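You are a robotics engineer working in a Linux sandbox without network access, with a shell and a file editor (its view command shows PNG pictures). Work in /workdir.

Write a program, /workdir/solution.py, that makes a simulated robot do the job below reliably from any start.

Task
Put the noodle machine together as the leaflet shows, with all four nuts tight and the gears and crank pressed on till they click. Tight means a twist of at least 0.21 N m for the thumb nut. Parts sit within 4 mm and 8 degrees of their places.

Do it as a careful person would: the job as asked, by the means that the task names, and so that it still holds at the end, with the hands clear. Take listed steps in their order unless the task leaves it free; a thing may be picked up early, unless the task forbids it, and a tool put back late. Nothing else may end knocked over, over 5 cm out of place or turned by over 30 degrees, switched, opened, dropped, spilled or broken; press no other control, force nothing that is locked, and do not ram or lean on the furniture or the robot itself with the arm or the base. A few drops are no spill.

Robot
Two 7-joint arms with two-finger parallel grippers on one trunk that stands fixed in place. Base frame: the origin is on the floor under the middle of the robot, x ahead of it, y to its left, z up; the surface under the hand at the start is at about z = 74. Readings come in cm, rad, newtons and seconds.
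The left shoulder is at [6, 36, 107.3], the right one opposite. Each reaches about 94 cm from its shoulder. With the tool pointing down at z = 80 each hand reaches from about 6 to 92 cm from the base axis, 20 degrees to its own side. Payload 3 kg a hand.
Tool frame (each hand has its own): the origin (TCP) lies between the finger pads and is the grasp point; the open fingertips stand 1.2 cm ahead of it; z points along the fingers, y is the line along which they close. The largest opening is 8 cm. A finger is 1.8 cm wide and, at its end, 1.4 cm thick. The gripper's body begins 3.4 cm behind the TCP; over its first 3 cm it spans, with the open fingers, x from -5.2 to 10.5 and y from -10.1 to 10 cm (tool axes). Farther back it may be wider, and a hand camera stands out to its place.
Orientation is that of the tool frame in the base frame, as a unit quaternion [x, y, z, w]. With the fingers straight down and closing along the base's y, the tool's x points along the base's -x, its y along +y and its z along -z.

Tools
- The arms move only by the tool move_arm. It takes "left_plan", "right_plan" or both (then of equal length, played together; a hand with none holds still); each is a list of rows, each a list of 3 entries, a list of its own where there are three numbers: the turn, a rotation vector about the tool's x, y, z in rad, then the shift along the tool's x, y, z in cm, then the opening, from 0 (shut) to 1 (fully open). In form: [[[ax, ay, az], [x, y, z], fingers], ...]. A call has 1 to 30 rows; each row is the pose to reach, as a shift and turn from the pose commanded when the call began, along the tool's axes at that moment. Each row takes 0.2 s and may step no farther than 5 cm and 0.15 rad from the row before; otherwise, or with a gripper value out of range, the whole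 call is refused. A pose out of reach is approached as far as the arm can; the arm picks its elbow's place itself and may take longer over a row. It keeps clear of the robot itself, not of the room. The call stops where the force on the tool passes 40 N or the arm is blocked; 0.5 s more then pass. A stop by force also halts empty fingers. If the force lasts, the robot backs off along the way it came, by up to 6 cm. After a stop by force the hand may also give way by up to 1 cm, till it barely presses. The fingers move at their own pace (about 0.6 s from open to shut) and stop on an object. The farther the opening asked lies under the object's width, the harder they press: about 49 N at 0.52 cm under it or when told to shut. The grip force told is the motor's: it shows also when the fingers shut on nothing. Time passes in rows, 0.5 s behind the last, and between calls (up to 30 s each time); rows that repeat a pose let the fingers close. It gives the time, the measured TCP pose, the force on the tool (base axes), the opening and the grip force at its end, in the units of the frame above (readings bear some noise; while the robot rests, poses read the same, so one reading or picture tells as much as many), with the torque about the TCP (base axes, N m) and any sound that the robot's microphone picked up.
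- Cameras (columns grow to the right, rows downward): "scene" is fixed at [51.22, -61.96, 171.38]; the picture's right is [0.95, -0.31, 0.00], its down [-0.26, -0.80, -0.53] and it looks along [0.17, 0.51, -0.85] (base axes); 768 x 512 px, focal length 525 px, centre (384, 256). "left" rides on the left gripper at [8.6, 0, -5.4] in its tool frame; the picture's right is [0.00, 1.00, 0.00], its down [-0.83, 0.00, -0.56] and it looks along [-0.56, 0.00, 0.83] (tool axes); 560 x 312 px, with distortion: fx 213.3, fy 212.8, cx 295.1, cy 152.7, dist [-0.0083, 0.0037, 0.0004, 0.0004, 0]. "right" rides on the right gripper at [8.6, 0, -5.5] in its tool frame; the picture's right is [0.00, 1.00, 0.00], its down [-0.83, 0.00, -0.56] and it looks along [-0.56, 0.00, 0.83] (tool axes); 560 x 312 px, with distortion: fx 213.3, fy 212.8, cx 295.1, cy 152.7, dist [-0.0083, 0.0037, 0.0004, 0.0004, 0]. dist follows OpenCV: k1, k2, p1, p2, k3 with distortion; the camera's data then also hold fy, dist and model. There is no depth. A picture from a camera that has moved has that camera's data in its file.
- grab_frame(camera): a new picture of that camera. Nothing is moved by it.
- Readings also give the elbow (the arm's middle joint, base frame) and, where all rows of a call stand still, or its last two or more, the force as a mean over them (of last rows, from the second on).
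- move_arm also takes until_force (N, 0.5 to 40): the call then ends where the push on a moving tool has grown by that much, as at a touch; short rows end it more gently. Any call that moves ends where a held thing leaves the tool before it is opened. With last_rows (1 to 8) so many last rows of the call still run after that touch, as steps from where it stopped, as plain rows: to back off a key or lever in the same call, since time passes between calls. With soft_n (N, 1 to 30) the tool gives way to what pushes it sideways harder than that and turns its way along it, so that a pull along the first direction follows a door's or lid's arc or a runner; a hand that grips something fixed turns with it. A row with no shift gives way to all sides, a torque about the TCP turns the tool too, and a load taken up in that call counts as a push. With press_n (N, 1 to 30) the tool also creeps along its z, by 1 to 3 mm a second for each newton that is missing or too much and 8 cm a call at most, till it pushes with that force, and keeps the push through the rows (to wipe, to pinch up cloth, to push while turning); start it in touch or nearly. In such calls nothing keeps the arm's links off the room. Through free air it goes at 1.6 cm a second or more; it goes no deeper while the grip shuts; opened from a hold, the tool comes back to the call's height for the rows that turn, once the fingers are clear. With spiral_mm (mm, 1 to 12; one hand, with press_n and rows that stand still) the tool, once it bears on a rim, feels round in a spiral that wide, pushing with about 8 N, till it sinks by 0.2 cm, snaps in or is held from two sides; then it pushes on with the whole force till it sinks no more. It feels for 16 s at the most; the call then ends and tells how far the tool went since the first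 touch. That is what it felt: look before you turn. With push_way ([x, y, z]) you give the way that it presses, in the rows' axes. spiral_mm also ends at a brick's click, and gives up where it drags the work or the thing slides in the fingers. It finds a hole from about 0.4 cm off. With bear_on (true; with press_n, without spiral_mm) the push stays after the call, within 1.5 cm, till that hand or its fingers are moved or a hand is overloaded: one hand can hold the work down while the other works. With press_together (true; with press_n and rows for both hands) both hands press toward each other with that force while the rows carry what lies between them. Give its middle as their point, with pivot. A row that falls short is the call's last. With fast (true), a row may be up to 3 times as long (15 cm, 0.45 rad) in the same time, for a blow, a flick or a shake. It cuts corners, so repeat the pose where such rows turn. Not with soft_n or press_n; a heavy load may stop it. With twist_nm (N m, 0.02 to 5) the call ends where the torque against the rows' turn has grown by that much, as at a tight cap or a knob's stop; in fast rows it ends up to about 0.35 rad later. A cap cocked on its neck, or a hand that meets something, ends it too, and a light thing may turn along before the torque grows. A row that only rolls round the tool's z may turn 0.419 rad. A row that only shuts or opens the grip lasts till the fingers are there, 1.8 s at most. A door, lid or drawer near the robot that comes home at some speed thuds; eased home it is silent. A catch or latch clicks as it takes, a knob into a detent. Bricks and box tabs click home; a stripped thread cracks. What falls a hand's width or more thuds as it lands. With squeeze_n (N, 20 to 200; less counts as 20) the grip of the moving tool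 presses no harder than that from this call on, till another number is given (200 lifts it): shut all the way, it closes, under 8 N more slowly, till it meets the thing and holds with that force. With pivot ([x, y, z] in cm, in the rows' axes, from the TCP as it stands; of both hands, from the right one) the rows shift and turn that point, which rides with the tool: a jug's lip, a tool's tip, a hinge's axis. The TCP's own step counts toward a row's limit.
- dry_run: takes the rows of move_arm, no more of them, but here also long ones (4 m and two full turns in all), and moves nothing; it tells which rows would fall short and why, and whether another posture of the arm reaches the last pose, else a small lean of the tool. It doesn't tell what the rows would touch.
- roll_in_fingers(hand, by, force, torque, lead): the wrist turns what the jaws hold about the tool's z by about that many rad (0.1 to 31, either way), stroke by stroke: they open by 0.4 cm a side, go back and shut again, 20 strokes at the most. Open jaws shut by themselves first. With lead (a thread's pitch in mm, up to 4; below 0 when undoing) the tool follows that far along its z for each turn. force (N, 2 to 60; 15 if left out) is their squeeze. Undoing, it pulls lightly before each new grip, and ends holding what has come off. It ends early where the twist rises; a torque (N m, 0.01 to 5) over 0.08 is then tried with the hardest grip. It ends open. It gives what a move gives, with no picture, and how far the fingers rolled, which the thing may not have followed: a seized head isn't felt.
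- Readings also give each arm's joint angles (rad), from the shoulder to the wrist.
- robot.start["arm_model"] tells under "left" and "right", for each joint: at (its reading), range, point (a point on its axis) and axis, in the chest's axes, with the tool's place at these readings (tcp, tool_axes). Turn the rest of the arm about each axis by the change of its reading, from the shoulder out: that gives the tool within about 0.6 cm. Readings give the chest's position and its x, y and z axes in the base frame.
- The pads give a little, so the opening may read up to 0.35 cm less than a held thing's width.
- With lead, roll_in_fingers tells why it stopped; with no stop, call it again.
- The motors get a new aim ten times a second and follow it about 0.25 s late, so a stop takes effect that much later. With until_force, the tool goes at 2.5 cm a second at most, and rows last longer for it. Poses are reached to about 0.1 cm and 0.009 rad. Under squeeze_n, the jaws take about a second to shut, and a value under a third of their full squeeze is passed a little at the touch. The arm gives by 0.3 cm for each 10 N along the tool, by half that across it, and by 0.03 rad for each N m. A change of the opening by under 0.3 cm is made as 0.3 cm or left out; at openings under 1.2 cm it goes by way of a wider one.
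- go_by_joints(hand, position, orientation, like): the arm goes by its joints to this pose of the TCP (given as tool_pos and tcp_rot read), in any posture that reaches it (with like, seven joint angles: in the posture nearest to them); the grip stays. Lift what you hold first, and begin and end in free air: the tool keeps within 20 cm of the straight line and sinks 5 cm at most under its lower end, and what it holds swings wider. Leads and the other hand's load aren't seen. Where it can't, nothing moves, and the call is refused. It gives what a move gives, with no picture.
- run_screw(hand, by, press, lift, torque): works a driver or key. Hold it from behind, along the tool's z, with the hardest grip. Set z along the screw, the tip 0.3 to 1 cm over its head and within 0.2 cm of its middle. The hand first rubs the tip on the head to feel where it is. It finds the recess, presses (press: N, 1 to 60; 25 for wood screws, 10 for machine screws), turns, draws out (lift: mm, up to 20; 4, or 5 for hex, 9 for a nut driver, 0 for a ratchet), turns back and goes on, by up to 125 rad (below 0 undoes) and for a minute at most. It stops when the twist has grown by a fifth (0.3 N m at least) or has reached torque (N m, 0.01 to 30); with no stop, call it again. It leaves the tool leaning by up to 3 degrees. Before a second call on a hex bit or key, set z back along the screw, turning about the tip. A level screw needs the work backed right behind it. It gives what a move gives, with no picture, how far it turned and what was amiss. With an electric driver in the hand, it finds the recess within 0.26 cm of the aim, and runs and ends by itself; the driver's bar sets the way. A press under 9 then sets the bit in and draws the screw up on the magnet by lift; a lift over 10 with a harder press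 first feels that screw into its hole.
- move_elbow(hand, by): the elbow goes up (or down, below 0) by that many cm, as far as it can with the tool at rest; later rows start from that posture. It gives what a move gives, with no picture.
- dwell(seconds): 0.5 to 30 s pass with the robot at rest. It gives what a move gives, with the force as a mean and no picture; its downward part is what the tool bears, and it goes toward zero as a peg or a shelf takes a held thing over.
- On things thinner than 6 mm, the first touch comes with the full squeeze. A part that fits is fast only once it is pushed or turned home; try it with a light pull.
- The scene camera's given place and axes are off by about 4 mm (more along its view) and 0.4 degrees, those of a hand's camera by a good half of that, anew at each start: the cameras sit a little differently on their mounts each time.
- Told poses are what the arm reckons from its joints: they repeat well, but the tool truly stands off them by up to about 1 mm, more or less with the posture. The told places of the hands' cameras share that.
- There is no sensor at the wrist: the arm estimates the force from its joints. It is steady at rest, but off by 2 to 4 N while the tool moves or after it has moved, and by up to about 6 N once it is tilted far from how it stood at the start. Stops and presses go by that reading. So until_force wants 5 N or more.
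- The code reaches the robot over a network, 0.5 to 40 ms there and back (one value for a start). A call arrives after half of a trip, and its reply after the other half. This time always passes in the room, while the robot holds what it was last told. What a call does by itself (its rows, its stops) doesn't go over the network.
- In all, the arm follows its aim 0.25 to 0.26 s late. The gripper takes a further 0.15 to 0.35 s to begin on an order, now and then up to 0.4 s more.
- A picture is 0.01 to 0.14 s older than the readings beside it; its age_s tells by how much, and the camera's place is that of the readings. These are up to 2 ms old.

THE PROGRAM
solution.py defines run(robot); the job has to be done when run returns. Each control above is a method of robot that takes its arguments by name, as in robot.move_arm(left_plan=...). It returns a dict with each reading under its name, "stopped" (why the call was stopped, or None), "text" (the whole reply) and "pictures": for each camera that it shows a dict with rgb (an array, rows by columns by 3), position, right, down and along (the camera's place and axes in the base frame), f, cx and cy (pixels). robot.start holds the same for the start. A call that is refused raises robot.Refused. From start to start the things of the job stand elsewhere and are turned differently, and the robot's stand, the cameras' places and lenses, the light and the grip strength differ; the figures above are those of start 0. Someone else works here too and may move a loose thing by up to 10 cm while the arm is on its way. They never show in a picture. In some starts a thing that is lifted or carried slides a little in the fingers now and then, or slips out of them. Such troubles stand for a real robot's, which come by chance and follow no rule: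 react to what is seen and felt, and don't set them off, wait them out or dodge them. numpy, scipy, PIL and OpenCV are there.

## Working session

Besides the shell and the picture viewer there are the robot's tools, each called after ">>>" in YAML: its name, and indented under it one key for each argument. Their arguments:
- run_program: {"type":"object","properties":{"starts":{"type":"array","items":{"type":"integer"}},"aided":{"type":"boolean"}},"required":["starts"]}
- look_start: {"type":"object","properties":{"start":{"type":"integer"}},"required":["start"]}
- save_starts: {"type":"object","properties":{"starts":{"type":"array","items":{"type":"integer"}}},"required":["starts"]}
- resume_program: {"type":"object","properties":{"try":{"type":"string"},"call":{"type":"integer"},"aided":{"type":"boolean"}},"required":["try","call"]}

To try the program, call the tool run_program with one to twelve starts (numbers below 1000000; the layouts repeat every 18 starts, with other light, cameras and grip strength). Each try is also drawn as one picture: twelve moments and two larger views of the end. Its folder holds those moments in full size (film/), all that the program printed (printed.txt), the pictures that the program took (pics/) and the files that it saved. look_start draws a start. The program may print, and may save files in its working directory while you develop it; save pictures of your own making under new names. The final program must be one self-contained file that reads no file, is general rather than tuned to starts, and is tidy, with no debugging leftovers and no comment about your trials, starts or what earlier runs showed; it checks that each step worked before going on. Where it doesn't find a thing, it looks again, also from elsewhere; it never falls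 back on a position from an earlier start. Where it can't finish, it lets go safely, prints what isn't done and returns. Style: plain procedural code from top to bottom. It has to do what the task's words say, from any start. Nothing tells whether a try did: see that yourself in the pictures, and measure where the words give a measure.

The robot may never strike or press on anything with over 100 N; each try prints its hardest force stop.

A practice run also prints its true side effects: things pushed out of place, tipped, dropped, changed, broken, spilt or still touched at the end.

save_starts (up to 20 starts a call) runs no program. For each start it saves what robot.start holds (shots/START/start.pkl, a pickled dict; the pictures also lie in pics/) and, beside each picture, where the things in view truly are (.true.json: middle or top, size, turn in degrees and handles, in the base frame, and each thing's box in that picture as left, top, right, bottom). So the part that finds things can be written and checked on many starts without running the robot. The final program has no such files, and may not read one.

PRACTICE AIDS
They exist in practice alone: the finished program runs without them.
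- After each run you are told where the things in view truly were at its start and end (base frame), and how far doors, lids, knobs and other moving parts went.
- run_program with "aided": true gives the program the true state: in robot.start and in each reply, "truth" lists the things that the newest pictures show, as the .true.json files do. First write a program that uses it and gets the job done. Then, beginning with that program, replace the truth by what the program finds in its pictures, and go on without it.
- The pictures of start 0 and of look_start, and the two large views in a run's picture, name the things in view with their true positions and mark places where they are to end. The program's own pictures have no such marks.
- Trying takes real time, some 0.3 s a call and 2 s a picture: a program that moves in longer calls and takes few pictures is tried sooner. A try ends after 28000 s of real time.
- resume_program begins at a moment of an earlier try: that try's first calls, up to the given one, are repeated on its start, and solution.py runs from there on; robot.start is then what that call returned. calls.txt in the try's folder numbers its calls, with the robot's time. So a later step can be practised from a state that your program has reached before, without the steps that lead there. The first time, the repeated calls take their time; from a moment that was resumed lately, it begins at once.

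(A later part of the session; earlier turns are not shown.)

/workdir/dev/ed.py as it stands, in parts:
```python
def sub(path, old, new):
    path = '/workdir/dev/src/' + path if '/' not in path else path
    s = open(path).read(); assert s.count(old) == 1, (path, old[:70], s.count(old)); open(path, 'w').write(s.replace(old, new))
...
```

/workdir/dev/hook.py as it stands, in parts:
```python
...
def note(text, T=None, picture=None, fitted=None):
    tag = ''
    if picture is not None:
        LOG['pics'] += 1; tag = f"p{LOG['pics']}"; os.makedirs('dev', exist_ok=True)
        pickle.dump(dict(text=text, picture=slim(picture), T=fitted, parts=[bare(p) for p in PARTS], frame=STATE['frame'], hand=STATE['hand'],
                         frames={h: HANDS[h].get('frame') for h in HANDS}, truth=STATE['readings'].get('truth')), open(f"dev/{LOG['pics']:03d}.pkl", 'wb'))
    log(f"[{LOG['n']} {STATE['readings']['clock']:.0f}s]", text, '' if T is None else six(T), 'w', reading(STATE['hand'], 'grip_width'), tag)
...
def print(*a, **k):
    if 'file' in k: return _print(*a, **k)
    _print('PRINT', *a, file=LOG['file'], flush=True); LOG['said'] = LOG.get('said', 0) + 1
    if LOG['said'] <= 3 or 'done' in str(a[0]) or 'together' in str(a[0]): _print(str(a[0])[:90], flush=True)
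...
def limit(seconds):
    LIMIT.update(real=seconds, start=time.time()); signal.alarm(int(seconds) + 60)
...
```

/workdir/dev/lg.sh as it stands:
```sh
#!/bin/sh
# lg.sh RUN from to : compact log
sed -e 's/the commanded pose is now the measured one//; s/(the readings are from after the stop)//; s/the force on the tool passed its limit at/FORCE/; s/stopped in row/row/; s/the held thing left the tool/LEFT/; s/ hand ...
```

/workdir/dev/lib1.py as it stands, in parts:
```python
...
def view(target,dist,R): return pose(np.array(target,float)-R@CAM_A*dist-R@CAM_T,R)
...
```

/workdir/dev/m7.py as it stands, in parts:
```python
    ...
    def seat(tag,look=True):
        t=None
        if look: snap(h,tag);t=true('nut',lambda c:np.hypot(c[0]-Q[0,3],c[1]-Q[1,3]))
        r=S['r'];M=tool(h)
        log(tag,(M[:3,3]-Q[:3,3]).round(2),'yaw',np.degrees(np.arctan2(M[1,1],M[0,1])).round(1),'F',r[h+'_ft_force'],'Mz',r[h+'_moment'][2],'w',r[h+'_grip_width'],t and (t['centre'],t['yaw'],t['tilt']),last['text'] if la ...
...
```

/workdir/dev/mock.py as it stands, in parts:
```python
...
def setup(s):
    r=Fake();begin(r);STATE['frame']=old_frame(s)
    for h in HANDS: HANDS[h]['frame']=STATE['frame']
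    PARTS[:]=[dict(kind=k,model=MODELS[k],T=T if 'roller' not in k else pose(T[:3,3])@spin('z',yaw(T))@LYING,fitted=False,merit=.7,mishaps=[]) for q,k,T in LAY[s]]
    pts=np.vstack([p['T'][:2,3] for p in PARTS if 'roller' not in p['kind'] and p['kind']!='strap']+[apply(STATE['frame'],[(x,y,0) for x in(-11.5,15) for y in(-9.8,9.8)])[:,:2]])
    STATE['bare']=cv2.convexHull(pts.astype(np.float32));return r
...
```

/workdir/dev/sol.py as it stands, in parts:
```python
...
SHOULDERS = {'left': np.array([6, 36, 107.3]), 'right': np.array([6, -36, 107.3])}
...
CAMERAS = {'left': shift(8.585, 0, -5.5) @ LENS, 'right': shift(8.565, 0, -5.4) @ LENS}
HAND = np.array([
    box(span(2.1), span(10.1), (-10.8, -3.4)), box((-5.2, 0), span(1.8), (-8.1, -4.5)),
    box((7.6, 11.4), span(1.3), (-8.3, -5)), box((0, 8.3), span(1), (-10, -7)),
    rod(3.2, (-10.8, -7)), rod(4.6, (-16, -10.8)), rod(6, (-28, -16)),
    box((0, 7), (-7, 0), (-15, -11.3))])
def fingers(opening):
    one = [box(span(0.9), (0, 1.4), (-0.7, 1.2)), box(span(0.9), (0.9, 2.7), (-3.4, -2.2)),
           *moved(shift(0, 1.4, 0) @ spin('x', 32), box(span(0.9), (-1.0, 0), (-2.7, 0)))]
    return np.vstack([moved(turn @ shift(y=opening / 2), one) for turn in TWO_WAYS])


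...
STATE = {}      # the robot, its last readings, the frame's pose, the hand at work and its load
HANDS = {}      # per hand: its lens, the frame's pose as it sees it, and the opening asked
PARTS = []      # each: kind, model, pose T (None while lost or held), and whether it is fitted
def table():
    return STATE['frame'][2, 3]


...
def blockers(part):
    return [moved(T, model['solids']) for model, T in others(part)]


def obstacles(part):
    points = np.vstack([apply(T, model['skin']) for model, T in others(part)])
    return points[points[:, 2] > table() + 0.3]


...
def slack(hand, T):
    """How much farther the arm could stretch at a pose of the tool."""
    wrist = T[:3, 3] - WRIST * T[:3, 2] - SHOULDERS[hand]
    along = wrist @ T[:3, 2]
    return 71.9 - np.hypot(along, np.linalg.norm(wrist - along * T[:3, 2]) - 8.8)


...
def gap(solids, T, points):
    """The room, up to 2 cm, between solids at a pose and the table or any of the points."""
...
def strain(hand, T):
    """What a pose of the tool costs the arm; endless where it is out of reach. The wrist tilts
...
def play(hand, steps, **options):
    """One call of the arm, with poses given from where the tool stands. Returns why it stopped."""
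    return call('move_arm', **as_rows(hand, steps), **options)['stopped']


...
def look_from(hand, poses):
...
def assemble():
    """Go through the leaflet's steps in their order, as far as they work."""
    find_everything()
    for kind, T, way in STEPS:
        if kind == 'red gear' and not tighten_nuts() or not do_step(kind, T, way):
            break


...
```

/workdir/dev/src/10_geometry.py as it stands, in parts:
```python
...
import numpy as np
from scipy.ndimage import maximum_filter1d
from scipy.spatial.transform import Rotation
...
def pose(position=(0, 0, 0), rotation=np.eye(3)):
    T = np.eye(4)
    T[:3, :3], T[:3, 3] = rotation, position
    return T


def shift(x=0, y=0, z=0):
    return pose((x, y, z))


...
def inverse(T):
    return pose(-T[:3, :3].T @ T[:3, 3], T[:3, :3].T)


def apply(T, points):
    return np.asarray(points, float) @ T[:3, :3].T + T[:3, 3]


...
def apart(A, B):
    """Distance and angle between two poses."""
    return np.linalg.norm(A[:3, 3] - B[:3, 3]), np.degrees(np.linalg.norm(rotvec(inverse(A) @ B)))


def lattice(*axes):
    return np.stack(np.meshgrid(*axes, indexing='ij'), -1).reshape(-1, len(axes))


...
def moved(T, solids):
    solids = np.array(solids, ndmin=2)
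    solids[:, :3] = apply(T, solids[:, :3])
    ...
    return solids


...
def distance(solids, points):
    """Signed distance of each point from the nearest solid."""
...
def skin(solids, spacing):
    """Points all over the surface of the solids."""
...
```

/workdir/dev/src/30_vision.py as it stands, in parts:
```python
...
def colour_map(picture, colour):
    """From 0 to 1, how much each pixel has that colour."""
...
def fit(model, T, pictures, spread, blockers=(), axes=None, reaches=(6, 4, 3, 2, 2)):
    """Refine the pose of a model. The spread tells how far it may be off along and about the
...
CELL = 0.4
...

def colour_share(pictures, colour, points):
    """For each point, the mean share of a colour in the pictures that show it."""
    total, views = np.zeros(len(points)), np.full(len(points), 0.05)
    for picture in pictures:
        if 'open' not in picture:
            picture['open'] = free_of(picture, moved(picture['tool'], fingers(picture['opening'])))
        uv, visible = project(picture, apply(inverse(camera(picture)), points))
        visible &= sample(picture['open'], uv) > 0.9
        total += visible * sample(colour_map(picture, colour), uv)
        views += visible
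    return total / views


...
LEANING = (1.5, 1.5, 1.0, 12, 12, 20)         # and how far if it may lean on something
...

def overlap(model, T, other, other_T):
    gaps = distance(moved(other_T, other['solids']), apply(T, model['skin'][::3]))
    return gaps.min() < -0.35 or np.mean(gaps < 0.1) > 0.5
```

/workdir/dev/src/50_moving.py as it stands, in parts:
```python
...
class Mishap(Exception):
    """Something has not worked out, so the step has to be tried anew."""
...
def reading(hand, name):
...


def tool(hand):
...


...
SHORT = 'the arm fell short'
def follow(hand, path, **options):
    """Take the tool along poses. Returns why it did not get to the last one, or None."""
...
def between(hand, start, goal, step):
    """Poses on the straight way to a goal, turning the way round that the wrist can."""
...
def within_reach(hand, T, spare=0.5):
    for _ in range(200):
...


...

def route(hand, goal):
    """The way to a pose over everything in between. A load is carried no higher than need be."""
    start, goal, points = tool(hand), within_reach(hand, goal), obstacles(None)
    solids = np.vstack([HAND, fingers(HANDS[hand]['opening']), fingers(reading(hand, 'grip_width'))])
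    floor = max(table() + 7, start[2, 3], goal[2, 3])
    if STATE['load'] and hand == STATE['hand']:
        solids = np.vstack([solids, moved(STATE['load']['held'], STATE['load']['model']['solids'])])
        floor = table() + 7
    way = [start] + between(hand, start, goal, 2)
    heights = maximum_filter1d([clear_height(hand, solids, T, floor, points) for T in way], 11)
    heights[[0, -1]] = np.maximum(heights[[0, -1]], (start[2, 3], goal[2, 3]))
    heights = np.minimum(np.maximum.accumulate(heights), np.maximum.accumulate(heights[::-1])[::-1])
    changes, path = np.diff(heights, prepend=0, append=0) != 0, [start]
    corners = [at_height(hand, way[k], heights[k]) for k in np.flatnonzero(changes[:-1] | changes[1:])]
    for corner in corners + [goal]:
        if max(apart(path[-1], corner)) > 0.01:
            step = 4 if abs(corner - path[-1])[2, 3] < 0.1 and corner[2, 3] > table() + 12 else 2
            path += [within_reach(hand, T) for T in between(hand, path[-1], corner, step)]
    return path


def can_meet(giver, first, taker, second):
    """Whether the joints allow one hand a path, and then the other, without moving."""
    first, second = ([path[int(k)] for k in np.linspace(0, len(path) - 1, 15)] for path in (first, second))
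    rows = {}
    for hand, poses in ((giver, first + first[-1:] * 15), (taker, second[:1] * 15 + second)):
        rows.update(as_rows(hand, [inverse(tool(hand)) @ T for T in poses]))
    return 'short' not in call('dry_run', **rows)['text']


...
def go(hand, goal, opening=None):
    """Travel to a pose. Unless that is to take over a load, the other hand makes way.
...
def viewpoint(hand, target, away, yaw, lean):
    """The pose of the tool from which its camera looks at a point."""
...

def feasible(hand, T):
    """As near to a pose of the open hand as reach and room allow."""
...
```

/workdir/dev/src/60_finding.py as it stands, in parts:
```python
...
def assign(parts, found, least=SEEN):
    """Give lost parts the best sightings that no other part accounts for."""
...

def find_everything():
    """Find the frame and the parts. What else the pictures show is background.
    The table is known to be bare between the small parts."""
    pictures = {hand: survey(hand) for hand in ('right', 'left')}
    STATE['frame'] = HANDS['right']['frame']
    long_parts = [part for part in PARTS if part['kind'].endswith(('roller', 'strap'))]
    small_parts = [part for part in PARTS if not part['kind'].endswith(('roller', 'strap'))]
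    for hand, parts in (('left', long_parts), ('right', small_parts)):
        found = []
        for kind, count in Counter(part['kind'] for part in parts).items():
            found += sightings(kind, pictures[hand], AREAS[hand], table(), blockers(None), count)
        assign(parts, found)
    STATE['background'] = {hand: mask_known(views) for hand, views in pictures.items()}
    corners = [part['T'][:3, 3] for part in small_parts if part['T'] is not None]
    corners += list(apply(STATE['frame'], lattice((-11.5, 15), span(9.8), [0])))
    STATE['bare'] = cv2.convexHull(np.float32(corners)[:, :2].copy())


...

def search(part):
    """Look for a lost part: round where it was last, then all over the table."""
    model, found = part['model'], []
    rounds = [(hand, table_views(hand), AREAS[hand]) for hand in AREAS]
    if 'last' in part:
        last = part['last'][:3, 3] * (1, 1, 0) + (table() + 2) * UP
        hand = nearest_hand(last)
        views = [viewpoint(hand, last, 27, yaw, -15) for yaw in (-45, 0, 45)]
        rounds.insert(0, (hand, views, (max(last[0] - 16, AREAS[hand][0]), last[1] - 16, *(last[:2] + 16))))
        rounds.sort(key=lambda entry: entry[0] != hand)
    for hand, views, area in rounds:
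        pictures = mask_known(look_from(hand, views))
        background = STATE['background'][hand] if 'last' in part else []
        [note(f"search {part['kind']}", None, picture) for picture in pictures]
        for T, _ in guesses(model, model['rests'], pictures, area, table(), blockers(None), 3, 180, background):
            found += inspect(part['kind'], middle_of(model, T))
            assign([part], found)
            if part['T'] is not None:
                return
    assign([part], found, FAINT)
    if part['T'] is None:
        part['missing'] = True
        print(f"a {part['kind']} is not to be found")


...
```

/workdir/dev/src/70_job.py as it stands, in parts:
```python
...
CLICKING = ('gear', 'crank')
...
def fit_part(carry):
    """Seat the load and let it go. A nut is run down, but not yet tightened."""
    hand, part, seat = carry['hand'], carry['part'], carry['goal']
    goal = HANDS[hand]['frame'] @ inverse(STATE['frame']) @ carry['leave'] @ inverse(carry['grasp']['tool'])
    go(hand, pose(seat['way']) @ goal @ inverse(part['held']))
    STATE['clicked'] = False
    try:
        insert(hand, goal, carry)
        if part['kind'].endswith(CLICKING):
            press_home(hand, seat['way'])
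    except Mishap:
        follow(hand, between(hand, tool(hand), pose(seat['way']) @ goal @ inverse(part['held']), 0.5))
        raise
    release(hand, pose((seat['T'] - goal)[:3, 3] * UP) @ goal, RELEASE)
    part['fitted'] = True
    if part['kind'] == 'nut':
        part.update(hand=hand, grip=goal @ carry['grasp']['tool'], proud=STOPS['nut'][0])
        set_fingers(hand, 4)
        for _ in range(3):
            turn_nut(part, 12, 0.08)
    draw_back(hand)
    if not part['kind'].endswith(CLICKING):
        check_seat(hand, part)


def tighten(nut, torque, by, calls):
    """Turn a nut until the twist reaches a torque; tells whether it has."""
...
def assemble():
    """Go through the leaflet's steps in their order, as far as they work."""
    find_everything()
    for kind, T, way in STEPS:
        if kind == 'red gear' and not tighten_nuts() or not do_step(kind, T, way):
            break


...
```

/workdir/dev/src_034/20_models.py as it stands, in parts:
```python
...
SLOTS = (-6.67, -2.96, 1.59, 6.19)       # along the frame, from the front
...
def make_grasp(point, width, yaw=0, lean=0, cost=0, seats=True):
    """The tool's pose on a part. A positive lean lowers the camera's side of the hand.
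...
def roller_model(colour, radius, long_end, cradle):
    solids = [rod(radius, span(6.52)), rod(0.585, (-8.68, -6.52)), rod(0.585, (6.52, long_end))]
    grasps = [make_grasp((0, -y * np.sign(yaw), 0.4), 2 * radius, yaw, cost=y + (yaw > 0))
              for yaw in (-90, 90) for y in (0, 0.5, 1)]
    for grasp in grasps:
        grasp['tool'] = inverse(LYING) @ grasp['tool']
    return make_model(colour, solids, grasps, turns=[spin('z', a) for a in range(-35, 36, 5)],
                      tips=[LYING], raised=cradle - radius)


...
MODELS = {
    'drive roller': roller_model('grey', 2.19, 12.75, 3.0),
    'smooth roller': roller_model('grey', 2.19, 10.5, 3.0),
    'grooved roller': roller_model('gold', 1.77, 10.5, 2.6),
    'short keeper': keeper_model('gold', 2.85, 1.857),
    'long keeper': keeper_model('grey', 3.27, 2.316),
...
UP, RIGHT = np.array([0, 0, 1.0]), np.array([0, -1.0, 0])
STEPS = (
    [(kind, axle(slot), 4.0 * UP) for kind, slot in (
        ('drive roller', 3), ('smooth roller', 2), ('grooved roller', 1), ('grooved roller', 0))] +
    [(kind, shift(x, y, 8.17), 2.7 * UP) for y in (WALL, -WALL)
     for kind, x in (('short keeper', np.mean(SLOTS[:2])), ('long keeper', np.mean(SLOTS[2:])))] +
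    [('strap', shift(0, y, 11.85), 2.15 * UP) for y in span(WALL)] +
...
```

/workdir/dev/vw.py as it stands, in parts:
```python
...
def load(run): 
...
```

```bash
cd /workdir/runs; sh ../dev/lg.sh 033_start46 "state 0" "state 6" 150 | head -70; cat ../dev/mock.py
```

```text
== state 0 at call 41 cpu 52
[41 82s] plan drive roller left 0.1 False True [75.77 7.03 81.94 122.02 121.99 10.74] w 7.99 
[44 120s] close drive roller 0.73 [-0. -0.02 -0.01 0.22 -0.01 -0.] w 5.4 p1
[47 128s] gripped 40.1 [0.05 0. 0.02 -0.24 -0.11 0.12] w 4.34 
[51 136s] held drive roller 0.72 [-0.03 0. -0.01 -0. 0.03 -0.15] w 4.34 p2
[53 141s] short 0.07 [-0.01 0.04 -0.07 -0.13 -0.2 -0.12] w 4.34 
[57 146s] seat drive roller 0.68 [0.01 -0.01 -0.11 -0.08 -0.07 0.] w 4.84 p3
== state 1 at call 57 cpu 53
[57 146s] plan smooth roller left 2.0 False True [71.01 7.03 82.61 107.24 107.23 33.87] w 4.84 
[59 153s] close smooth roller 0.77 [-0.02 -0.02 -0.01 0.17 -0.01 -0.] w 5.35 p4
[62 160s] gripped 40.0 [0. 0.04 0.01 -0.14 0.34 0.14] w 4.34 
[66 167s] held smooth roller 0.73 [-0. -0. 0.02 0. -0.16 -0.13] w 4.34 p5
[68 173s] short -0.02 [0.06 -0.01 0.02 -0.06 -0.13 -0.14] w 4.34 
[72 177s] seat smooth roller 0.81 [-0. 0.04 -0.13 0.33 -0.03 0.] w 4.84 p6
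== state 2 at call 72 cpu 56
[72 177s] plan grooved roller left 2.1 False True [66.49 7.03 83.13 110.36 110.34 29.63] w 4.84 
[74 186s] close grooved roller 0.75 [0.01 -0.01 -0.01 0.11 0.07 0.] w 4.54 p7
[77 193s] gripped 39.7 [-0.02 0.04 -0.02 0.16 -0.07 -0.03] w 3.55 
[80 200s] held grooved roller 0.73 [-0.01 -0. -0.01 0.01 0.04 0.1] w 3.55 p8
[82 205s] short -0.00 [-0.05 0. 0.01 -0.14 0.07 0.09] w 3.55 
[86 210s] seat grooved roller 0.64 [0.03 0.04 -0.05 0.86 -0.05 0.] w 4.03 p9
== state 3 at call 86 cpu 61
[86 210s] plan grooved roller left 3.0 False True [62.75 8.03 82.6 107.24 107.23 33.87] w 4.03 
[89 219s] close grooved roller 0.74 [-0.03 0. -0.03 0.1 0.14 0.] w 4.54 p10
[92 226s] gripped 39.9 [-0. -0.05 -0.1 0.17 0.15 -0.04] w 3.55 
[96 234s] held grooved roller 0.71 [-0. -0. 0.07 0.01 -0.03 0.13] w 3.55 p11
[98 240s] short 0.01 [0.02 0.02 -0.01 0.04 -0.05 0.01] w 3.55 
[102 244s] seat grooved roller 0.65 [0.02 -0.07 -0.11 0.16 -0.09 -0.] w 4.05 p12
== state 4 at call 102 cpu 66
[102 244s] plan short keeper left 0.3 False True [64.83 14.52 85.45 0.02 179.93 -0.02] w 4.05 
[105 251s] close short keeper 0.58 [0.01 0.05 -0. 0. 0.02 0.26] w 3.04 p13
[108 259s] gripped 40.1 [-0.03 -0.03 -0.01 -0.06 -0.31 0.05] w 2.09 
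[112 267s] held short keeper 0.73 [0.08 -0.01 -0. 0. 0.37 0.06] w 2.09 p14
[114 270s] short 2.36 [0.01 -0.03 -2.36 0.33 0.04 0.03] w 2.09 
 [115] move_arm [64.79 14.46 85.42] [10. 4.6 6.3] 2.09 the left tool went since the first touch: [-0.08, -0.02, -0.03]
[116 289s] spiral 0.02 [0.1 -0.01 -0.02 -0.25 -0.3 -1.12] w 2.09 
[120 294s] seat short keeper 0.69 [-0.03 -0.02 -0.04 0. -0.32 0.14] w 2.57 p15
== state 5 at call 120 cpu 68
[120 294s] plan long keeper left 1.2 False True [72.13 14.52 85.46 0.02 179.93 -0.02] w 2.57 
[122 300s] close long keeper 0.01 [-0.15 -0.09 0. 0. -0. -1.09] w 3.08 p16
PRINT long keeper: it is not where it was
[133 322s] search long keeper w 7.99 p17
[133 322s] search long keeper w 7.99 p18
[133 322s] search long keeper w 7.99 p19
[139 335s] close long keeper 0.54 [0.01 0.01 0.01 -0.05 -0.08 0.34] w 7.99 p20
[139 335s] inspect long keeper [56.53 -20.78 75.05 0. 0. 0.] w 7.99 p21
[139 335s] inspect long keeper [56.53 -20.78 75.05 0. 0. 0.] w 7.99 p22
[139 335s] inspect long keeper [56.53 -20.78 75.05 0. 0. 0.] w 7.99 p23
[139 335s] spotted long keeper 0.55 [57.08 -22.86 75.06 16.98 -118.59 -118.56] w 7.99 
[139 335s] plan long keeper right 2.0 False True [72.13 14.52 85.62 177.23 -0.01 31.37] w 7.99 
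[141 359s] close long keeper 0.84 [-0.04 -0.02 0.01 0. -0.01 -0.27] w 3.02 p24
[144 366s] gripped 40.4 [0.02 -0.04 -0.05 0.09 -0.21 0.35] w 2.09 
[148 378s] held long keeper 0.65 [-0.07 -0.02 0.11 0. -1.43 -0.03] w 2.09 p25
[150 381s] short 2.32 [0.81 -0.05 -2.17 -0.21 0.06 -0.08] w 2.09 
 [151] move_arm [72.13 14.48 85.69] [-2.5 0. -0.9] 2.09 the right tool went since the first touch: [0.03, -0.1, -2.35] | row 8 (right: it sank and bea
[151 384s] spiral -0.05 [-0.05 0.02 0.04 0.13 -0.77 -0.02] w 2.09 
[155 389s] seat long keeper 0.74 [-0.04 0.02 0.26 -0.04 -0.19 0.4] w 2.57 p26
== state 6 at call 155 cpu 94
"""mock.py: the job's logic on a perfect fake robot (no vision). usage: mock.py layouts [tips]"""
from ot import *
import sys,sol
LAY={**pickle.load(open('lay0.pkl','rb')),**pickle.load(open('lay1.pkl','rb'))}
class Fake:
    class Refused(Exception): pass
    def __init__(s):
        s.T={'left':shift(65,24,106)@DOWN,'right':shift(51,-22,111)@DOWN};s.w={'left':8,'right':8};s.t=0;s.start=s.out();s.trace=[];s.n=0
    def out(s,text='',stopped=None):
        d=dict(text=text,stopped=stopped,clock=s.t)
        for h,T in s.T.items(): d.update({h+'_tool_pos':T[:3,3],h+'_tcp_rot':Rotation.from_matrix(T[:3,:3]).as_quat(),h+'_grip_width':s.w[h],h+'_finger_force':0,h+'_joint angles':[0]*7})
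        return d
    def move_arm(s,left_plan=None,right_plan=None,**o):
        h,rows=('left',left_plan) if left_plan else ('right',right_plan);assert 1<=len(rows)<=30;T0=s.T[h];prev=np.eye(4);s.n+=1
        for r in rows:
            T=nudge(np.r_[r[1],r[0]]);d,a=apart(prev,T);assert d<=5 and a<=8.59,(d,a);prev=T;s.t+=.2
            if slack(h,T0@T)<-.3: print('   SHORT',h,six(T0@T),slack(h,T0@T))
            s.trace.append((h,T0@T,STATE['load'] is not None))
        s.t+=.5;s.T[h]=T0@prev;w=rows[-1][2]*8
        s.w[h]=w if w>0 else (s.w[h]-PLAY if s.w[h]>PLAY and s.closing.get(h) else s.w[h]);s.closing[h]=w>0
        return s.out('snap' if o.get('press_n',0)>20 else '')
    closing={}
    def dry_run(s,**k): return dict(text='every row is in reach',stopped=None)
    def roll_in_fingers(s,hand,by,lead,torque,force): s.t+=40;s.n+=1;return s.out('fingers rolled: 12.0','twist')
sol.note=lambda text,T=None,*a: LOGS.append(text+(f' {T[:2,3].round()}' if T is not None else '')) if text.startswith('plan') and (VERB or 'True' not in text.split()[-1] or 'True' in text.split()[-2]) else None
sol.look=lambda hand:None
def _measure(part,pictures): part['last']=part['T']
sol.measure=_measure;sol.measure_load=lambda hand:True;sol.check_seat=lambda h,p:None
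def setup(s):
    r=Fake();begin(r);STATE['frame']=old_frame(s)
    for h in HANDS: HANDS[h]['frame']=STATE['frame']
    PARTS[:]=[dict(kind=k,model=MODELS[k],T=T if 'roller' not in k else pose(T[:3,3])@spin('z',yaw(T))@LYING,fitted=False,merit=.7,mishaps=[]) for q,k,T in LAY[s]]
    pts=np.vstack([p['T'][:2,3] for p in PARTS if 'roller' not in p['kind'] and p['kind']!='strap']+[apply(STATE['frame'],[(x,y,0) for x in(-11.5,15) for y in(-9.8,9.8)])[:,:2]])
    STATE['bare']=cv2.convexHull(pts.astype(np.float32));return r
VERB=False;LOGS=[]
if __name__=='__main__':
  for s in eval(sys.argv[1]):
    r=setup(s);LOGS[:]=[];t=time.time();sol.find_everything=lambda:None
    assemble();park(STATE['hand'])
    print(s,'cpu',round(time.time()-t),'robot',round(r.t),'calls',r.n,'fitted',sum(p['fitted'] for p in PARTS),LOGS,flush=True)
```

```bash
cd /workdir/dev; cp -r src src_035; python3 - <<'E'
from ed import *
# ---- A: away from the edge before rising
sub('50_moving.py','''def route(hand, goal):
    """The way to a pose over everything in between. A load is carried no higher than need be."""
    start, goal, points = tool(hand), within_reach(hand, goal), obstacles(None)
    solids = np.vstack([HAND, fingers(HANDS[hand]['opening']), fingers(reading(hand, 'grip_width'))])
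    floor = max(table() + 7, start[2, 3], goal[2, 3])
    if STATE['load'] and hand == STATE['hand']:
        solids = np.vstack([solids, moved(STATE['load']['held'], STATE['load']['model']['solids'])])
        floor = table() + 7
''','''def is_loaded(hand):
    return STATE['load'] is not None and hand == STATE['hand']


def bulk(hand):
    """The solids of a hand and its load, in the tool's axes."""
    solids = [HAND, fingers(HANDS[hand]['opening']), fingers(reading(hand, 'grip_width'))]
    if is_loaded(hand):
        solids.append(moved(STATE['load']['held'], STATE['load']['model']['solids']))
    return np.vstack(solids)


def route(hand, goal):
    """The way to a pose over everything in between. A load is carried no higher than need be."""
    start, goal, solids, points = tool(hand), within_reach(hand, goal), bulk(hand), obstacles(None)
    floor = table() + 7 if is_loaded(hand) else max(table() + 7, start[2, 3], goal[2, 3])
''')
sub('50_moving.py','''def can_meet(''','''def leave_edge(hand):
    """Take the load away from the table's edge while it is low, so that it would not fall off."""
    start, solids, points = tool(hand), bulk(hand), obstacles(None)
    inward, across, _ = (STATE['frame'] - start)[:3, 3]
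    for share, rise, aside in lattice((1, 0.7, 0.4), (1, 2.5, 4.5), np.sign(-across) * np.arange(0, 13, 3)):
        corners = [shift(x, y, rise) @ start for x, y in ((0, 0), (0, aside), (share * inward, aside))]
        path = corners[:1] + between(hand, *corners[:2], 2.5) + between(hand, *corners[1:], 2.5)
        if share * inward > 3.5 and all(slack(hand, T) > 0.5 and gap(solids, T, points) > 0.6 for T in path):
            stopped = follow(hand, path)
            if stopped not in (None, SHORT):
                raise Mishap(stopped)
            return


def can_meet(''')
sub('70_job.py','''    go(hand, pose(seat['way']) @ goal @ inverse(part['held']))
    STATE['clicked'] = False
''','''    if not part['kind'].endswith(CLICKING):
        leave_edge(hand)
    go(hand, pose(seat['way']) @ goal @ inverse(part['held']))
    STATE['clicked'] = False
''')
# ---- B: parts lying on the frame
sub('30_vision.py','''def colour_share(pictures, colour, points):
    """For each point, the mean share of a colour in the pictures that show it."""
    total, views = np.zeros(len(points)), np.full(len(points), 0.05)
''','''def colour_share(pictures, colour, points, least=1):
    """For each point, the mean share of a colour in the pictures that show it; where fewer than
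    the least number do, the missing ones count as without it."""
    total, views = np.zeros(len(points)), np.full(len(points), 0.05)
''')
sub('30_vision.py','    return total / views\n','    return total / np.maximum(views, least)\n')
sub('30_vision.py','''def overlap(''','''def keep_changes(picture, before, colour):
    """Let a colour count only where a picture differs from an earlier one of the same view."""
    now, then = (np.log(cv2.GaussianBlur(view['image'], (0, 0), 1.5) + 10) for view in (picture, before))
    change = np.maximum(now - cv2.dilate(then, None), cv2.erode(then, None) - now).max(2)
    picture[colour] = colour_map(picture, colour) * np.clip(change / 0.06 - 0.3, 0, 1)


def tumbled(model, pictures, middle, blockers):
    """Poses round a point, any way up, in which a model fills out what has its colour in the
    pictures. Many random poses are improved by ever smaller random steps; the best come first."""
    counts, rng = np.array([110, 110, 55]), np.random.default_rng(0)
    corner = middle - CELL * counts * (0.5, 0.5, 0)
    cells = corner + CELL * lattice(*map(np.arange, counts))
    volume = np.maximum(colour_share(pictures, model['colour'], cells, 3) - 0.3, 0) ** 2
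    for solids in blockers:
        filled = np.flatnonzero(volume)
        volume[filled] *= distance(solids, cells[filled]) > 0.1
    if volume.max() < 0.1:
        return []
    centre = model['skin'].mean(0)
    points = rng.uniform(model['skin'].min(0) - 1, model['skin'].max(0) + 1, (9000, 3))
    gaps = distance(model['solids'], points)
    inside, beside = points[gaps < 0][:70], points[(gaps > 0.4) & (gaps < 1)][:70]
    points, weights = np.vstack([inside, beside]) - centre, np.r_[[1] * len(inside), [-0.7] * len(beside)]

    def score(places, turns):
        spots = places[:, None] + points @ turns.as_matrix().transpose(0, 2, 1)
        return map_coordinates(volume.reshape(counts), ((spots - corner) / CELL).T, order=1).T @ weights

    places = cells[rng.choice(len(cells), 400, p=volume ** 2 / np.sum(volume ** 2))]
    turns = Rotation.random(400, rng)
    scores = score(places, turns)
    for size in np.geomspace(1.2, 0.08, 120):
        new_places = places + rng.normal(0, size, places.shape)
        new_turns = turns * Rotation.from_rotvec(rng.normal(0, size / points.std() / 2, places.shape))
        new_scores = score(new_places, new_turns)
        better = new_scores > scores
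        places[better], turns[better], scores[better] = new_places[better], new_turns[better], new_scores[better]
    return [pose(places[k], turns[k].as_matrix()) @ pose(-centre) for k in np.argsort(-scores)]


def overlap(''')
sub('10_geometry.py','from scipy.ndimage import maximum_filter1d','from scipy.ndimage import map_coordinates, maximum_filter1d')
E
sh build.sh; cat > t41.py <<'E'
from mock import *
for lay in (0,10):
    r=setup(lay);target=apply(STATE['frame'],(0,0,9))
    for hand in SHOULDERS:
      for yaw_,lean in ((0,15),(0,-30),(0,-50),(-90,10),(-70,10),(70,10),(90,10),(130,0),(-130,0),(-120,10),(120,10)):
        T=viewpoint(hand,target,27,yaw_,lean);F=feasible(hand,T)
        print(lay,hand,yaw_,lean,T[:3,3].round(),'moved',apart(T,F)[0].round(1),'strain',round(strain(hand,F),1),(F@CAMERAS[hand])[:3,2].round(2))
E
python3 t41.py
```

```text
0 left 0 15 [59. -3. 98.] moved 0.0 strain 0.3 [ 0.76  0.   -0.65]
0 left 0 -30 [ 72.  -3. 101.] moved 10.5 strain inf [ 0.07  0.   -1.  ]
0 left 0 -50 [78. -3. 99.] moved 20.0 strain inf [-0.27  0.   -0.96]
0 left -90 10 [70.  6. 98.] moved 0.0 strain 0.1 [ 0.   -0.7  -0.72]
0 left -70 10 [66.  6. 98.] moved 0.0 strain 0.1 [ 0.24 -0.66 -0.72]
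0 left 70 10 [ 66. -12.  98.] moved 1.2 strain inf [ 0.24  0.66 -0.72]
0 left 90 10 [ 70. -12.  98.] moved 5.2 strain inf [ 0.    0.7  -0.72]
0 left 130 0 [ 74.  -8. 100.] moved 4.0 strain 0.7 [-0.36  0.43 -0.83]
0 left -130 0 [ 74.   2. 100.] moved 0.0 strain 0.1 [-0.36 -0.43 -0.83]
0 left -120 10 [74.  5. 98.] moved 0.0 strain 0.2 [-0.35 -0.6  -0.72]
0 left 120 10 [ 74. -11.  98.] moved 9.5 strain inf [-0.35  0.6  -0.72]
0 right 0 15 [59. -3. 98.] moved 0.0 strain 0.3 [ 0.76  0.   -0.65]
0 right 0 -30 [ 72.  -3. 101.] moved 8.1 strain inf [ 0.07  0.   -1.  ]
0 right 0 -50 [78. -3. 99.] moved 19.7 strain inf [-0.27  0.   -0.96]
0 right -90 10 [70.  6. 99.] moved 1.5 strain inf [ 0.   -0.7  -0.72]
0 right -70 10 [66.  6. 99.] moved 0.0 strain 0.8 [ 0.24 -0.66 -0.72]
0 right 70 10 [ 66. -12.  99.] moved 0.0 strain 0.1 [ 0.24  0.66 -0.72]
0 right 90 10 [ 70. -12.  99.] moved 0.0 strain 0.1 [ 0.    0.7  -0.72]
0 right 130 0 [ 74.  -8. 100.] moved 0.0 strain 0.1 [-0.36  0.43 -0.83]
0 right -130 0 [ 74.   2. 100.] moved 0.9 strain 0.7 [-0.36 -0.43 -0.83]
0 right -120 10 [74.  5. 99.] moved 6.1 strain inf [-0.35 -0.6  -0.72]
0 right 120 10 [ 74. -11.  99.] moved 0.0 strain 0.2 [-0.35  0.6  -0.72]
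10 left 0 15 [59.  7. 98.] moved 0.0 strain 0.3 [ 0.76  0.   -0.65]
10 left 0 -30 [ 72.   7. 101.] moved 6.7 strain inf [ 0.07  0.   -1.  ]
10 left 0 -50 [78.  7. 99.] moved 18.4 strain inf [-0.27  0.   -0.96]
10 left -90 10 [70. 16. 98.] moved 0.0 strain 0.1 [ 0.   -0.7  -0.72]
10 left -70 10 [66. 16. 98.] moved 0.0 strain 0.1 [ 0.24 -0.66 -0.72]
10 left 70 10 [66. -2. 98.] moved 0.0 strain 0.8 [ 0.24  0.66 -0.72]
10 left 90 10 [70. -3. 98.] moved 0.0 strain inf [ 0.    0.7  -0.72]
10 left 130 0 [ 74.   2. 100.] moved 0.0 strain inf [-0.36  0.43 -0.83]
10 left -130 0 [ 74.  12. 100.] moved 0.0 strain 0.1 [-0.36 -0.43 -0.83]
10 left -120 10 [74. 15. 98.] moved 0.0 strain 0.2 [-0.35 -0.6  -0.72]
10 left 120 10 [74. -1. 98.] moved 4.1 strain inf [-0.35  0.6  -0.72]
10 right 0 15 [59.  7. 98.] moved 0.0 strain 0.3 [ 0.76  0.   -0.65]
10 right 0 -30 [ 72.   7. 101.] moved 12.4 strain inf [ 0.07  0.   -1.  ]
10 right 0 -50 [78.  7. 99.] moved 21.3 strain inf [-0.27  0.   -0.96]
10 right -90 10 [70. 16. 99.] moved 7.8 strain inf [ 0.   -0.7  -0.72]
10 right -70 10 [66. 16. 99.] moved 3.8 strain inf [ 0.24 -0.66 -0.72]
10 right 70 10 [66. -2. 99.] moved 0.0 strain 0.1 [ 0.24  0.66 -0.72]
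10 right 90 10 [70. -3. 99.] moved 0.0 strain 0.1 [ 0.    0.7  -0.72]
10 right 130 0 [ 74.   2. 100.] moved 0.8 strain 0.1 [-0.36  0.43 -0.83]
10 right -130 0 [ 74.  12. 100.] moved 6.3 strain 0.7 [-0.36 -0.43 -0.83]
10 right -120 10 [74. 15. 99.] moved 11.8 strain inf [-0.35 -0.6  -0.72]
10 right 120 10 [74. -1. 99.] moved 0.0 strain 0.1 [-0.35  0.6  -0.72]
```

```bash
cd /workdir/dev; python3 - <<'E'
from ed import *
sub('30_vision.py','''def overlap(''','''def identify_tumbled(kind, pictures, middle, blockers):
    """Poses at which a part seems to have come to rest on other things, each with its merit."""
    model, starts, found = MODELS[kind], [], []
    for T in tumbled(model, pictures, middle, blockers):
        points = apply(T, model['skin'][::10])
        if len(starts) < 30 and all(distance(moved(other, model['solids']), points).max() > 0.4 for other in starts):
            starts.append(T)
    for T in starts:
        T, merit = fit(model, T, pictures, LEANING, blockers, reaches=(8, 6, 4, 3, 2, 2))
        merit *= min(1, 0.4 + colour_share(pictures, model['colour'], apply(T, skin(model['coloured'], 1))).mean())
        found.append((merit, kind, T))
    return found


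def overlap(''')
sub('60_finding.py','''def find_everything():''','''def picture_frame():
    """Pictures of the frame from all round, and from high enough for anything that lies on it."""
    target = apply(STATE['frame'], (0, 0, 9))
    return look_from('left', [viewpoint('left', target, 27, yaw, lean)
                              for yaw, lean in ((-130, 0), (-70, 10), (0, 15), (60, 10))])


def find_everything():''')
sub('60_finding.py','''def search(part):
    """Look for a lost part: round where it was last, then all over the table."""
    model, found = part['model'], []
''','''def inspect_frame(kind):
    """Look for a lost part on the frame, where it shows as a change. Returns the sightings of it."""
    pictures = picture_frame()
    [note(f"frame {kind}", None, picture) for picture in pictures + STATE['before']]
    for picture, before in zip(pictures, STATE['before']):
        keep_changes(picture, before, MODELS[kind]['colour'])
    return identify_tumbled(kind, pictures, STATE['frame'][:3, 3], blockers(None))


def search(part):
    """Look for a lost part: on the frame if it was lost over it, round where it was last, and
    then all over the table."""
    model, found = part['model'], []
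    if 'last' in part and distance(blockers(None)[0], part['last'][None, :3, 3] - 4 * UP) < min(9, part['last'][2, 3] - table() - 4):
        found = inspect_frame(part['kind'])
        assign([part], found)
        if part['T'] is not None:
            return
''')
sub('70_job.py','''    for kind, T, way in STEPS:
        if kind == 'red gear' and not tighten_nuts() or not do_step(kind, T, way):
            break
''','''    for count, (kind, T, way) in enumerate(STEPS):
        if count in (0, len(SLOTS)):
            STATE['before'] = picture_frame()
        if kind == 'red gear' and not tighten_nuts() or not do_step(kind, T, way):
            break
''')
sub('20_models.py','''    grasps = [make_grasp((0, -y * np.sign(yaw), 0.4), 2 * radius, yaw, cost=y + (yaw > 0))
              for yaw in (-90, 90) for y in (0, 0.5, 1)]
''','''    grasps = [make_grasp((0, -y * np.sign(yaw), 0.4), 2 * radius, yaw, cost=y + (yaw > 0))
              for yaw in (-90, 90) for y in (0, 0.5, 1)]
    grasps += [make_grasp((0, y, 0.4), 2 * radius, yaw, lean, cost=4 + abs(y))
               for yaw in (-90, 90) for y in (0, -2, 2) for lean in (0, 15, -15, 30, -30)]
''')
E
sed -i "s/    if 'last' in part and distance(blockers(None)\[0\].*/    if 'last' in part and over_frame(part['last']):/" src/60_finding.py; python3 - <<'E'
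from ed import *
sub('60_finding.py','''def inspect_frame(kind):''','''def over_frame(T):
    x, y, z = apply(inverse(STATE['frame']), T[:3, 3])
    return abs(x) < 21 and abs(y) < 20 and z > 8


def inspect_frame(kind):''')
E
cat > u10.py <<'E'

# stress: parts are let fall on their way over the frame; only steps up to the nuts
RNG = {}
_go = go
def go(hand, goal, opening=None):
    part, rng = STATE['load'], RNG['r']
    if part and RNG.get('fitting') and not part.get('upset') and rng.random() < RNG['p'].get(part['kind'].split()[-1], 0) and time.time() - LIMIT['start'] < 5000:
        path = route(hand, goal)
        near = [k for k, T in enumerate(path) if (np.abs(apply(inverse(STATE['frame']), T[:3, 3])[:2]) < (13, 14 if 'roller' in part['kind'] else 8.5)).all() and k < len(path) - 1]
        if near:
            k = int(rng.choice(near)); follow(hand, path[:k + 1]); HANDS[hand]['opening'] = 8; play(hand, [np.eye(4)] * 6)
            part['upset'] = True; log('== DROPPED', part['kind'], 'at', tool(hand)[:3, 3]); raise Mishap('dev drop')
    return _go(hand, goal, opening)
_fit_part = fit_part
def fit_part(carry):
    RNG['fitting'] = True
    try: _fit_part(carry)
    finally: RNG['fitting'] = False
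_ido = do_step
def do_step(kind, T, way):
    if 'gear' in kind: return False
    if _ido(kind, T, way): return True
    part = [p for p in PARTS if p['kind'] == kind and not p['fitted']]; part.sort(key=lambda p: not p.get('upset'))
    log('== GAVE UP', kind, [(t['name'], t.get('middle')) for t in STATE['readings'].get('truth', []) if kind.split()[-1] in t['name']])
    part[0].update(fitted=True, missing=True)
    return 'roller' not in kind
def turn_nut(nut, by, torque): return True
def tighten_nuts(): return True
_run = run
def run(robot):
    limit(7000); RNG['r'] = np.random.default_rng(int(robot.start['pictures']['scene']['rgb'].astype(int).sum()))
    RNG['p'] = dict(roller=0.55, keeper=0.6, strap=0.6, nut=0.6)
    try: _run(robot)
    except Exception: log(traceback.format_exc()); _print('CRASH')
E
sh build.sh; sed -i "s/^sol.look=lambda hand:None/sol.look=lambda hand:None/" mock.py; (OMP_NUM_THREADS=1 python3 mock.py "[0,3]" > ma.txt 2>&1 &  OMP_NUM_THREADS=1 python3 mock.py "[10,12]" > mb.txt 2>&1; wait); cut -c1-300 ma.txt mb.txt; cat ot.py | head -30; python3 -c "
import pickle;d=pickle.load(open('../runs/034_start70/dev/136.pkl','rb'));print(d['truth'][:2])"
```

```text
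0 cpu 22 robot 1884 calls 435 fitted 20 ['plan drag strap left [-4.5  0.1 -0. ] False [92. 22.]', 'plan nut right 0.3 False False [ 58. -20.]', 'plan nut right 1.8 False False [ 68. -24.]', 'plan chute right 2.2 False False [ 86. -24.]']
3 cpu 15 robot 1867 calls 424 fitted 20 ['plan drag strap left [-4.39 -1.    0.  ] False [92. 18.]', 'plan nut right 0.3 False False [ 58. -20.]', 'plan chute right 3.6 False False [ 87. -30.]']
10 cpu 12 robot 1826 calls 413 fitted 20 ['plan short keeper right 2.9 False False [ 62. -12.]', 'plan drag strap left [-4.32 -1.27 -0.  ] False [94. 36.]']
12 cpu 22 robot 1872 calls 426 fitted 20 ['plan drag strap left [-4.41  0.9   0.  ] False [93. 24.]', 'plan nut right 0.3 False False [ 58. -20.]', 'plan nut right 1.1 False False [ 68. -24.]']
"""offline helpers"""
from sol import *
import vw,pickle,json,time
np.set_printoptions(precision=2,suppress=True,linewidth=200)
PA=pickle.load(open('/workdir/dev/Pall_tool.pkl','rb'))
def old_mount(s,h): return CAMERAS[h]@nudge(np.array([PA[f's{s}{h[0]}{k}'] for k in('tx','ty','tz','rx','ry','rz')])*[1,1,1,.01,.01,.01])
def old_frame(s): return shift(PA[f's{s}X'],PA[f's{s}Y'],74)@spin('z',PA[f's{s}A'])
LENSES={}
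def pic_of(c,s=0,lens=None):
    h=c['cam'];pos=c['tool'][0] if 'tool' in c else c['tools'][h][:3,3]
    if lens is None:
        if (s,h) not in LENSES:
            LENSES[s,h]=dict(mount=old_mount(s,h),told=CAMERAS[h]);pic_of(vw.survey(s)[0 if h=='right' else 9],s)
        lens=LENSES[s,h]
    return make_picture(c,pos,c['widths'][h] if 'widths' in c else 8,lens)
def six(T): return np.r_[T[:3,3],np.degrees(rotvec(T))]
def yaw(T): return np.degrees(np.arctan2(T[1,0],T[0,0]))
def canvas(p,s=2): return cv2.resize((np.clip(p['image'][...,::-1]/255,0,1)**.8*255).astype(np.uint8),None,fx=s,fy=s,interpolation=cv2.INTER_CUBIC)
def overlay(im,p,model,T,blockers=(),s=2,label=None):
    m=match(p,model,T,2,blockers)
    uv,_=project(p,apply(inverse(camera(p)),m[:,:3]))
    for u,r in zip(uv,m): cv2.circle(im,tuple(((u+.5)*s-.5).round().astype(int)),1,(0,0,255) if r[7]<.3 else (0,255,0) if abs(r[6])<.8 else (255,0,255),-1)
    if label and len(uv): cv2.putText(im,label,tuple((uv.min(0)*s).astype(int)),0,.4,(0,255,255),1)
    return uv
[{'name': 'grooved roller', 'centre': [66.7, -3.8, 81.5], 'size': [3.6, 3.6, 19.4], 'yaw': 180.0, 'tilt': 90, 'foot_top_z': [79.4, 83.6]}, {'name': 'grooved roller', 'centre': [63.0, -4.0, 81.5], 'size': [3.6, 3.6, 19.4], 'yaw': 180.0, 'tilt': 90, 'foot_top_z': [79.4, 83.6]}]
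```

```bash
cd /workdir/dev; sed -i "s/t.get('middle')/t['centre'], t['tilt']/" u10.py; cat > t42.py <<'E'
from mock import *
_le=sol.leave_edge
def le(hand):
    a=tool(hand);_le(hand);b=tool(hand)
    if a[0,3]<66: OUT.append(f"{STATE['load']['kind'][:1]+STATE['load']['kind'].split()[-1][:1]}{hand[0].upper()} {a[0,3]:.0f},{a[1,3]:.0f}>{(b-a)[:3,3].round().astype(int).tolist()}")
sol.leave_edge=le
for s in eval(sys.argv[1]):
    OUT=[];r=setup(s);sol.find_everything=lambda:None;sol.tighten_nuts=lambda:False
    assemble();print(s,' | '.join(OUT).replace(', ',','),flush=True)
E
(OMP_NUM_THREADS=1 python3 t42.py "range(0,18,2)" > ma.txt 2>&1 &  OMP_NUM_THREADS=1 python3 t42.py "range(1,18,2)" > mb.txt 2>&1; wait); cat ma.txt mb.txt | cut -c1-260
```

```text
0 grL 58,29>[11,0,2] | grL 65,30>[5,0,1] | skR 61,-30>[9,0,1] | lkR 57,-26>[13,0,1] | skR 59,-18>[10,-6,1] | lkR 56,-34>[14,0,1] | nnL 58,-20>[0,0,0]
2 grL 59,25>[11,0,2] | grL 66,27>[4,0,1] | skR 61,-31>[9,0,1] | lkR 60,-36>[10,0,1] | skR 58,-17>[12,-6,2] | lkR 60,-25>[9,0,1] | nnL 58,-20>[0,0,0]
4 grL 58,26>[11,0,2] | grL 65,28>[5,0,1] | skR 61,-31>[9,0,1] | lkR 59,-36>[10,0,1] | skR 56,-19>[13,-3,2] | lkR 59,-25>[11,0,1] | nnL 58,-20>[0,0,0] | nnR 62,-43>[8,0,1]
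6 grL 57,31>[12,0,2] | grL 64,32>[6,0,1] | skR 61,-28>[9,0,1] | lkR 57,-34>[12,0,1] | skR 58,-18>[11,-6,2] | lkR 59,-23>[10,0,1] | nnL 58,-20>[0,0,0]
8 grL 65,25>[4,0,1] | grL 59,27>[11,0,1] | skR 59,-28>[11,0,1] | lkR 59,-37>[10,0,1] | skR 58,-17>[12,-6,2] | lkR 59,-23>[10,0,1] | nnL 60,-22>[0,0,0]
10 grL 65,40>[4,0,1] | grL 59,42>[11,0,1] | skL 57,-21>[5,0,1] | lkL 57,-13>[12,0,4] | skR 62,-12>[8,0,1] | lkR 57,-27>[13,0,1] | nnR 64,-26>[5,0,1]
12 grL 58,26>[11,0,2] | grL 65,26>[4,0,1] | skR 58,-30>[12,0,1] | lkR 59,-37>[10,0,1] | skR 58,-20>[12,-3,2] | lkR 60,-25>[9,0,1] | nnL 58,-20>[0,0,0] | nnR 63,-43>[6,0,1]
14 grL 59,27>[11,0,2] | grL 65,29>[4,0,1] | skR 62,-30>[7,0,1] | lkR 58,-25>[12,0,1] | skR 55,-16>[14,-9,1] | lkR 59,-36>[10,0,1] | nnL 58,-20>[0,0,0] | nnR 62,-24>[8,0,1]
16 grL 57,25>[12,0,2] | grL 64,26>[5,0,1] | skR 57,-29>[12,0,1] | lkR 58,-23>[12,0,1] | skR 56,-18>[14,-6,1] | lkR 58,-35>[11,0,1] | nnL 58,-20>[0,0,0] | nnR 57,-43>[12,0,1]
1 grL 59,21>[10,0,2] | skR 59,-31>[11,0,1] | lkR 59,-25>[11,0,1] | skR 62,-26>[8,0,1] | lkR 61,-37>[9,0,1] | nnL 60,-22>[0,0,0]
3 grL 65,27>[4,0,1] | grL 59,30>[11,0,1] | skR 61,-30>[8,0,1] | lkR 60,-37>[9,0,1] | skR 58,-17>[12,-6,2] | lkR 58,-22>[12,0,1] | nnL 58,-20>[0,0,0] | nnR 66,-20>[4,0,1]
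5 grL 59,27>[11,0,2] | grL 66,29>[4,0,1] | skR 58,-30>[12,0,1] | lkR 58,-24>[12,0,1] | skR 57,-19>[13,-6,1] | lkR 61,-35>[9,0,1] | nnL 58,-20>[0,0,0]
7 grL 59,22>[11,0,2] | grL 66,24>[4,0,1] | skR 60,-31>[10,0,1] | lkR 60,-36>[10,0,1] | skR 59,-17>[11,-6,2] | lkR 58,-25>[12,0,1] | nnL 58,-20>[0,0,0]
9 grL 58,30>[11,12,1] | grL 65,31>[4,0,1] | skR 60,-33>[10,0,1] | lkR 61,-38>[9,0,1] | skR 60,-20>[10,-3,2] | lkR 60,-25>[9,0,1] | nnL 60,-22>[0,0,0]
11 grL 59,23>[11,0,2] | grL 66,23>[4,0,1] | skL 56,-15>[9,-9,2] | lkR 61,-35>[9,0,1] | skR 62,-29>[8,0,1] | lkR 61,-25>[9,0,1] | nnL 60,-22>[0,0,0]
13 grL 59,29>[11,0,2] | grL 65,32>[4,0,1] | skR 60,-30>[9,0,1] | lkR 58,-24>[12,0,1] | skR 58,-18>[11,-6,1] | lkR 58,-36>[11,0,1] | nnL 58,-20>[0,0,0] | nnR 65,-24>[5,0,1] | nnR 65,-36>[4,0,1] | nnR 64,-26>[6,0,1]
15 grL 59,20>[10,0,2] | skR 60,-31>[10,0,1] | lkR 60,-25>[10,0,1] | skR 62,-22>[8,0,1] | lkR 61,-36>[9,0,1] | nnL 60,-22>[0,0,0]
17 grL 66,32>[4,0,1] | grL 59,34>[11,0,1] | skR 57,-32>[13,0,1] | lkR 57,-23>[12,0,1] | skR 56,-16>[14,-9,2] | lkR 59,-37>[11,0,1] | nnL 58,-20>[0,0,0] | nnR 64,-20>[5,0,1]
```

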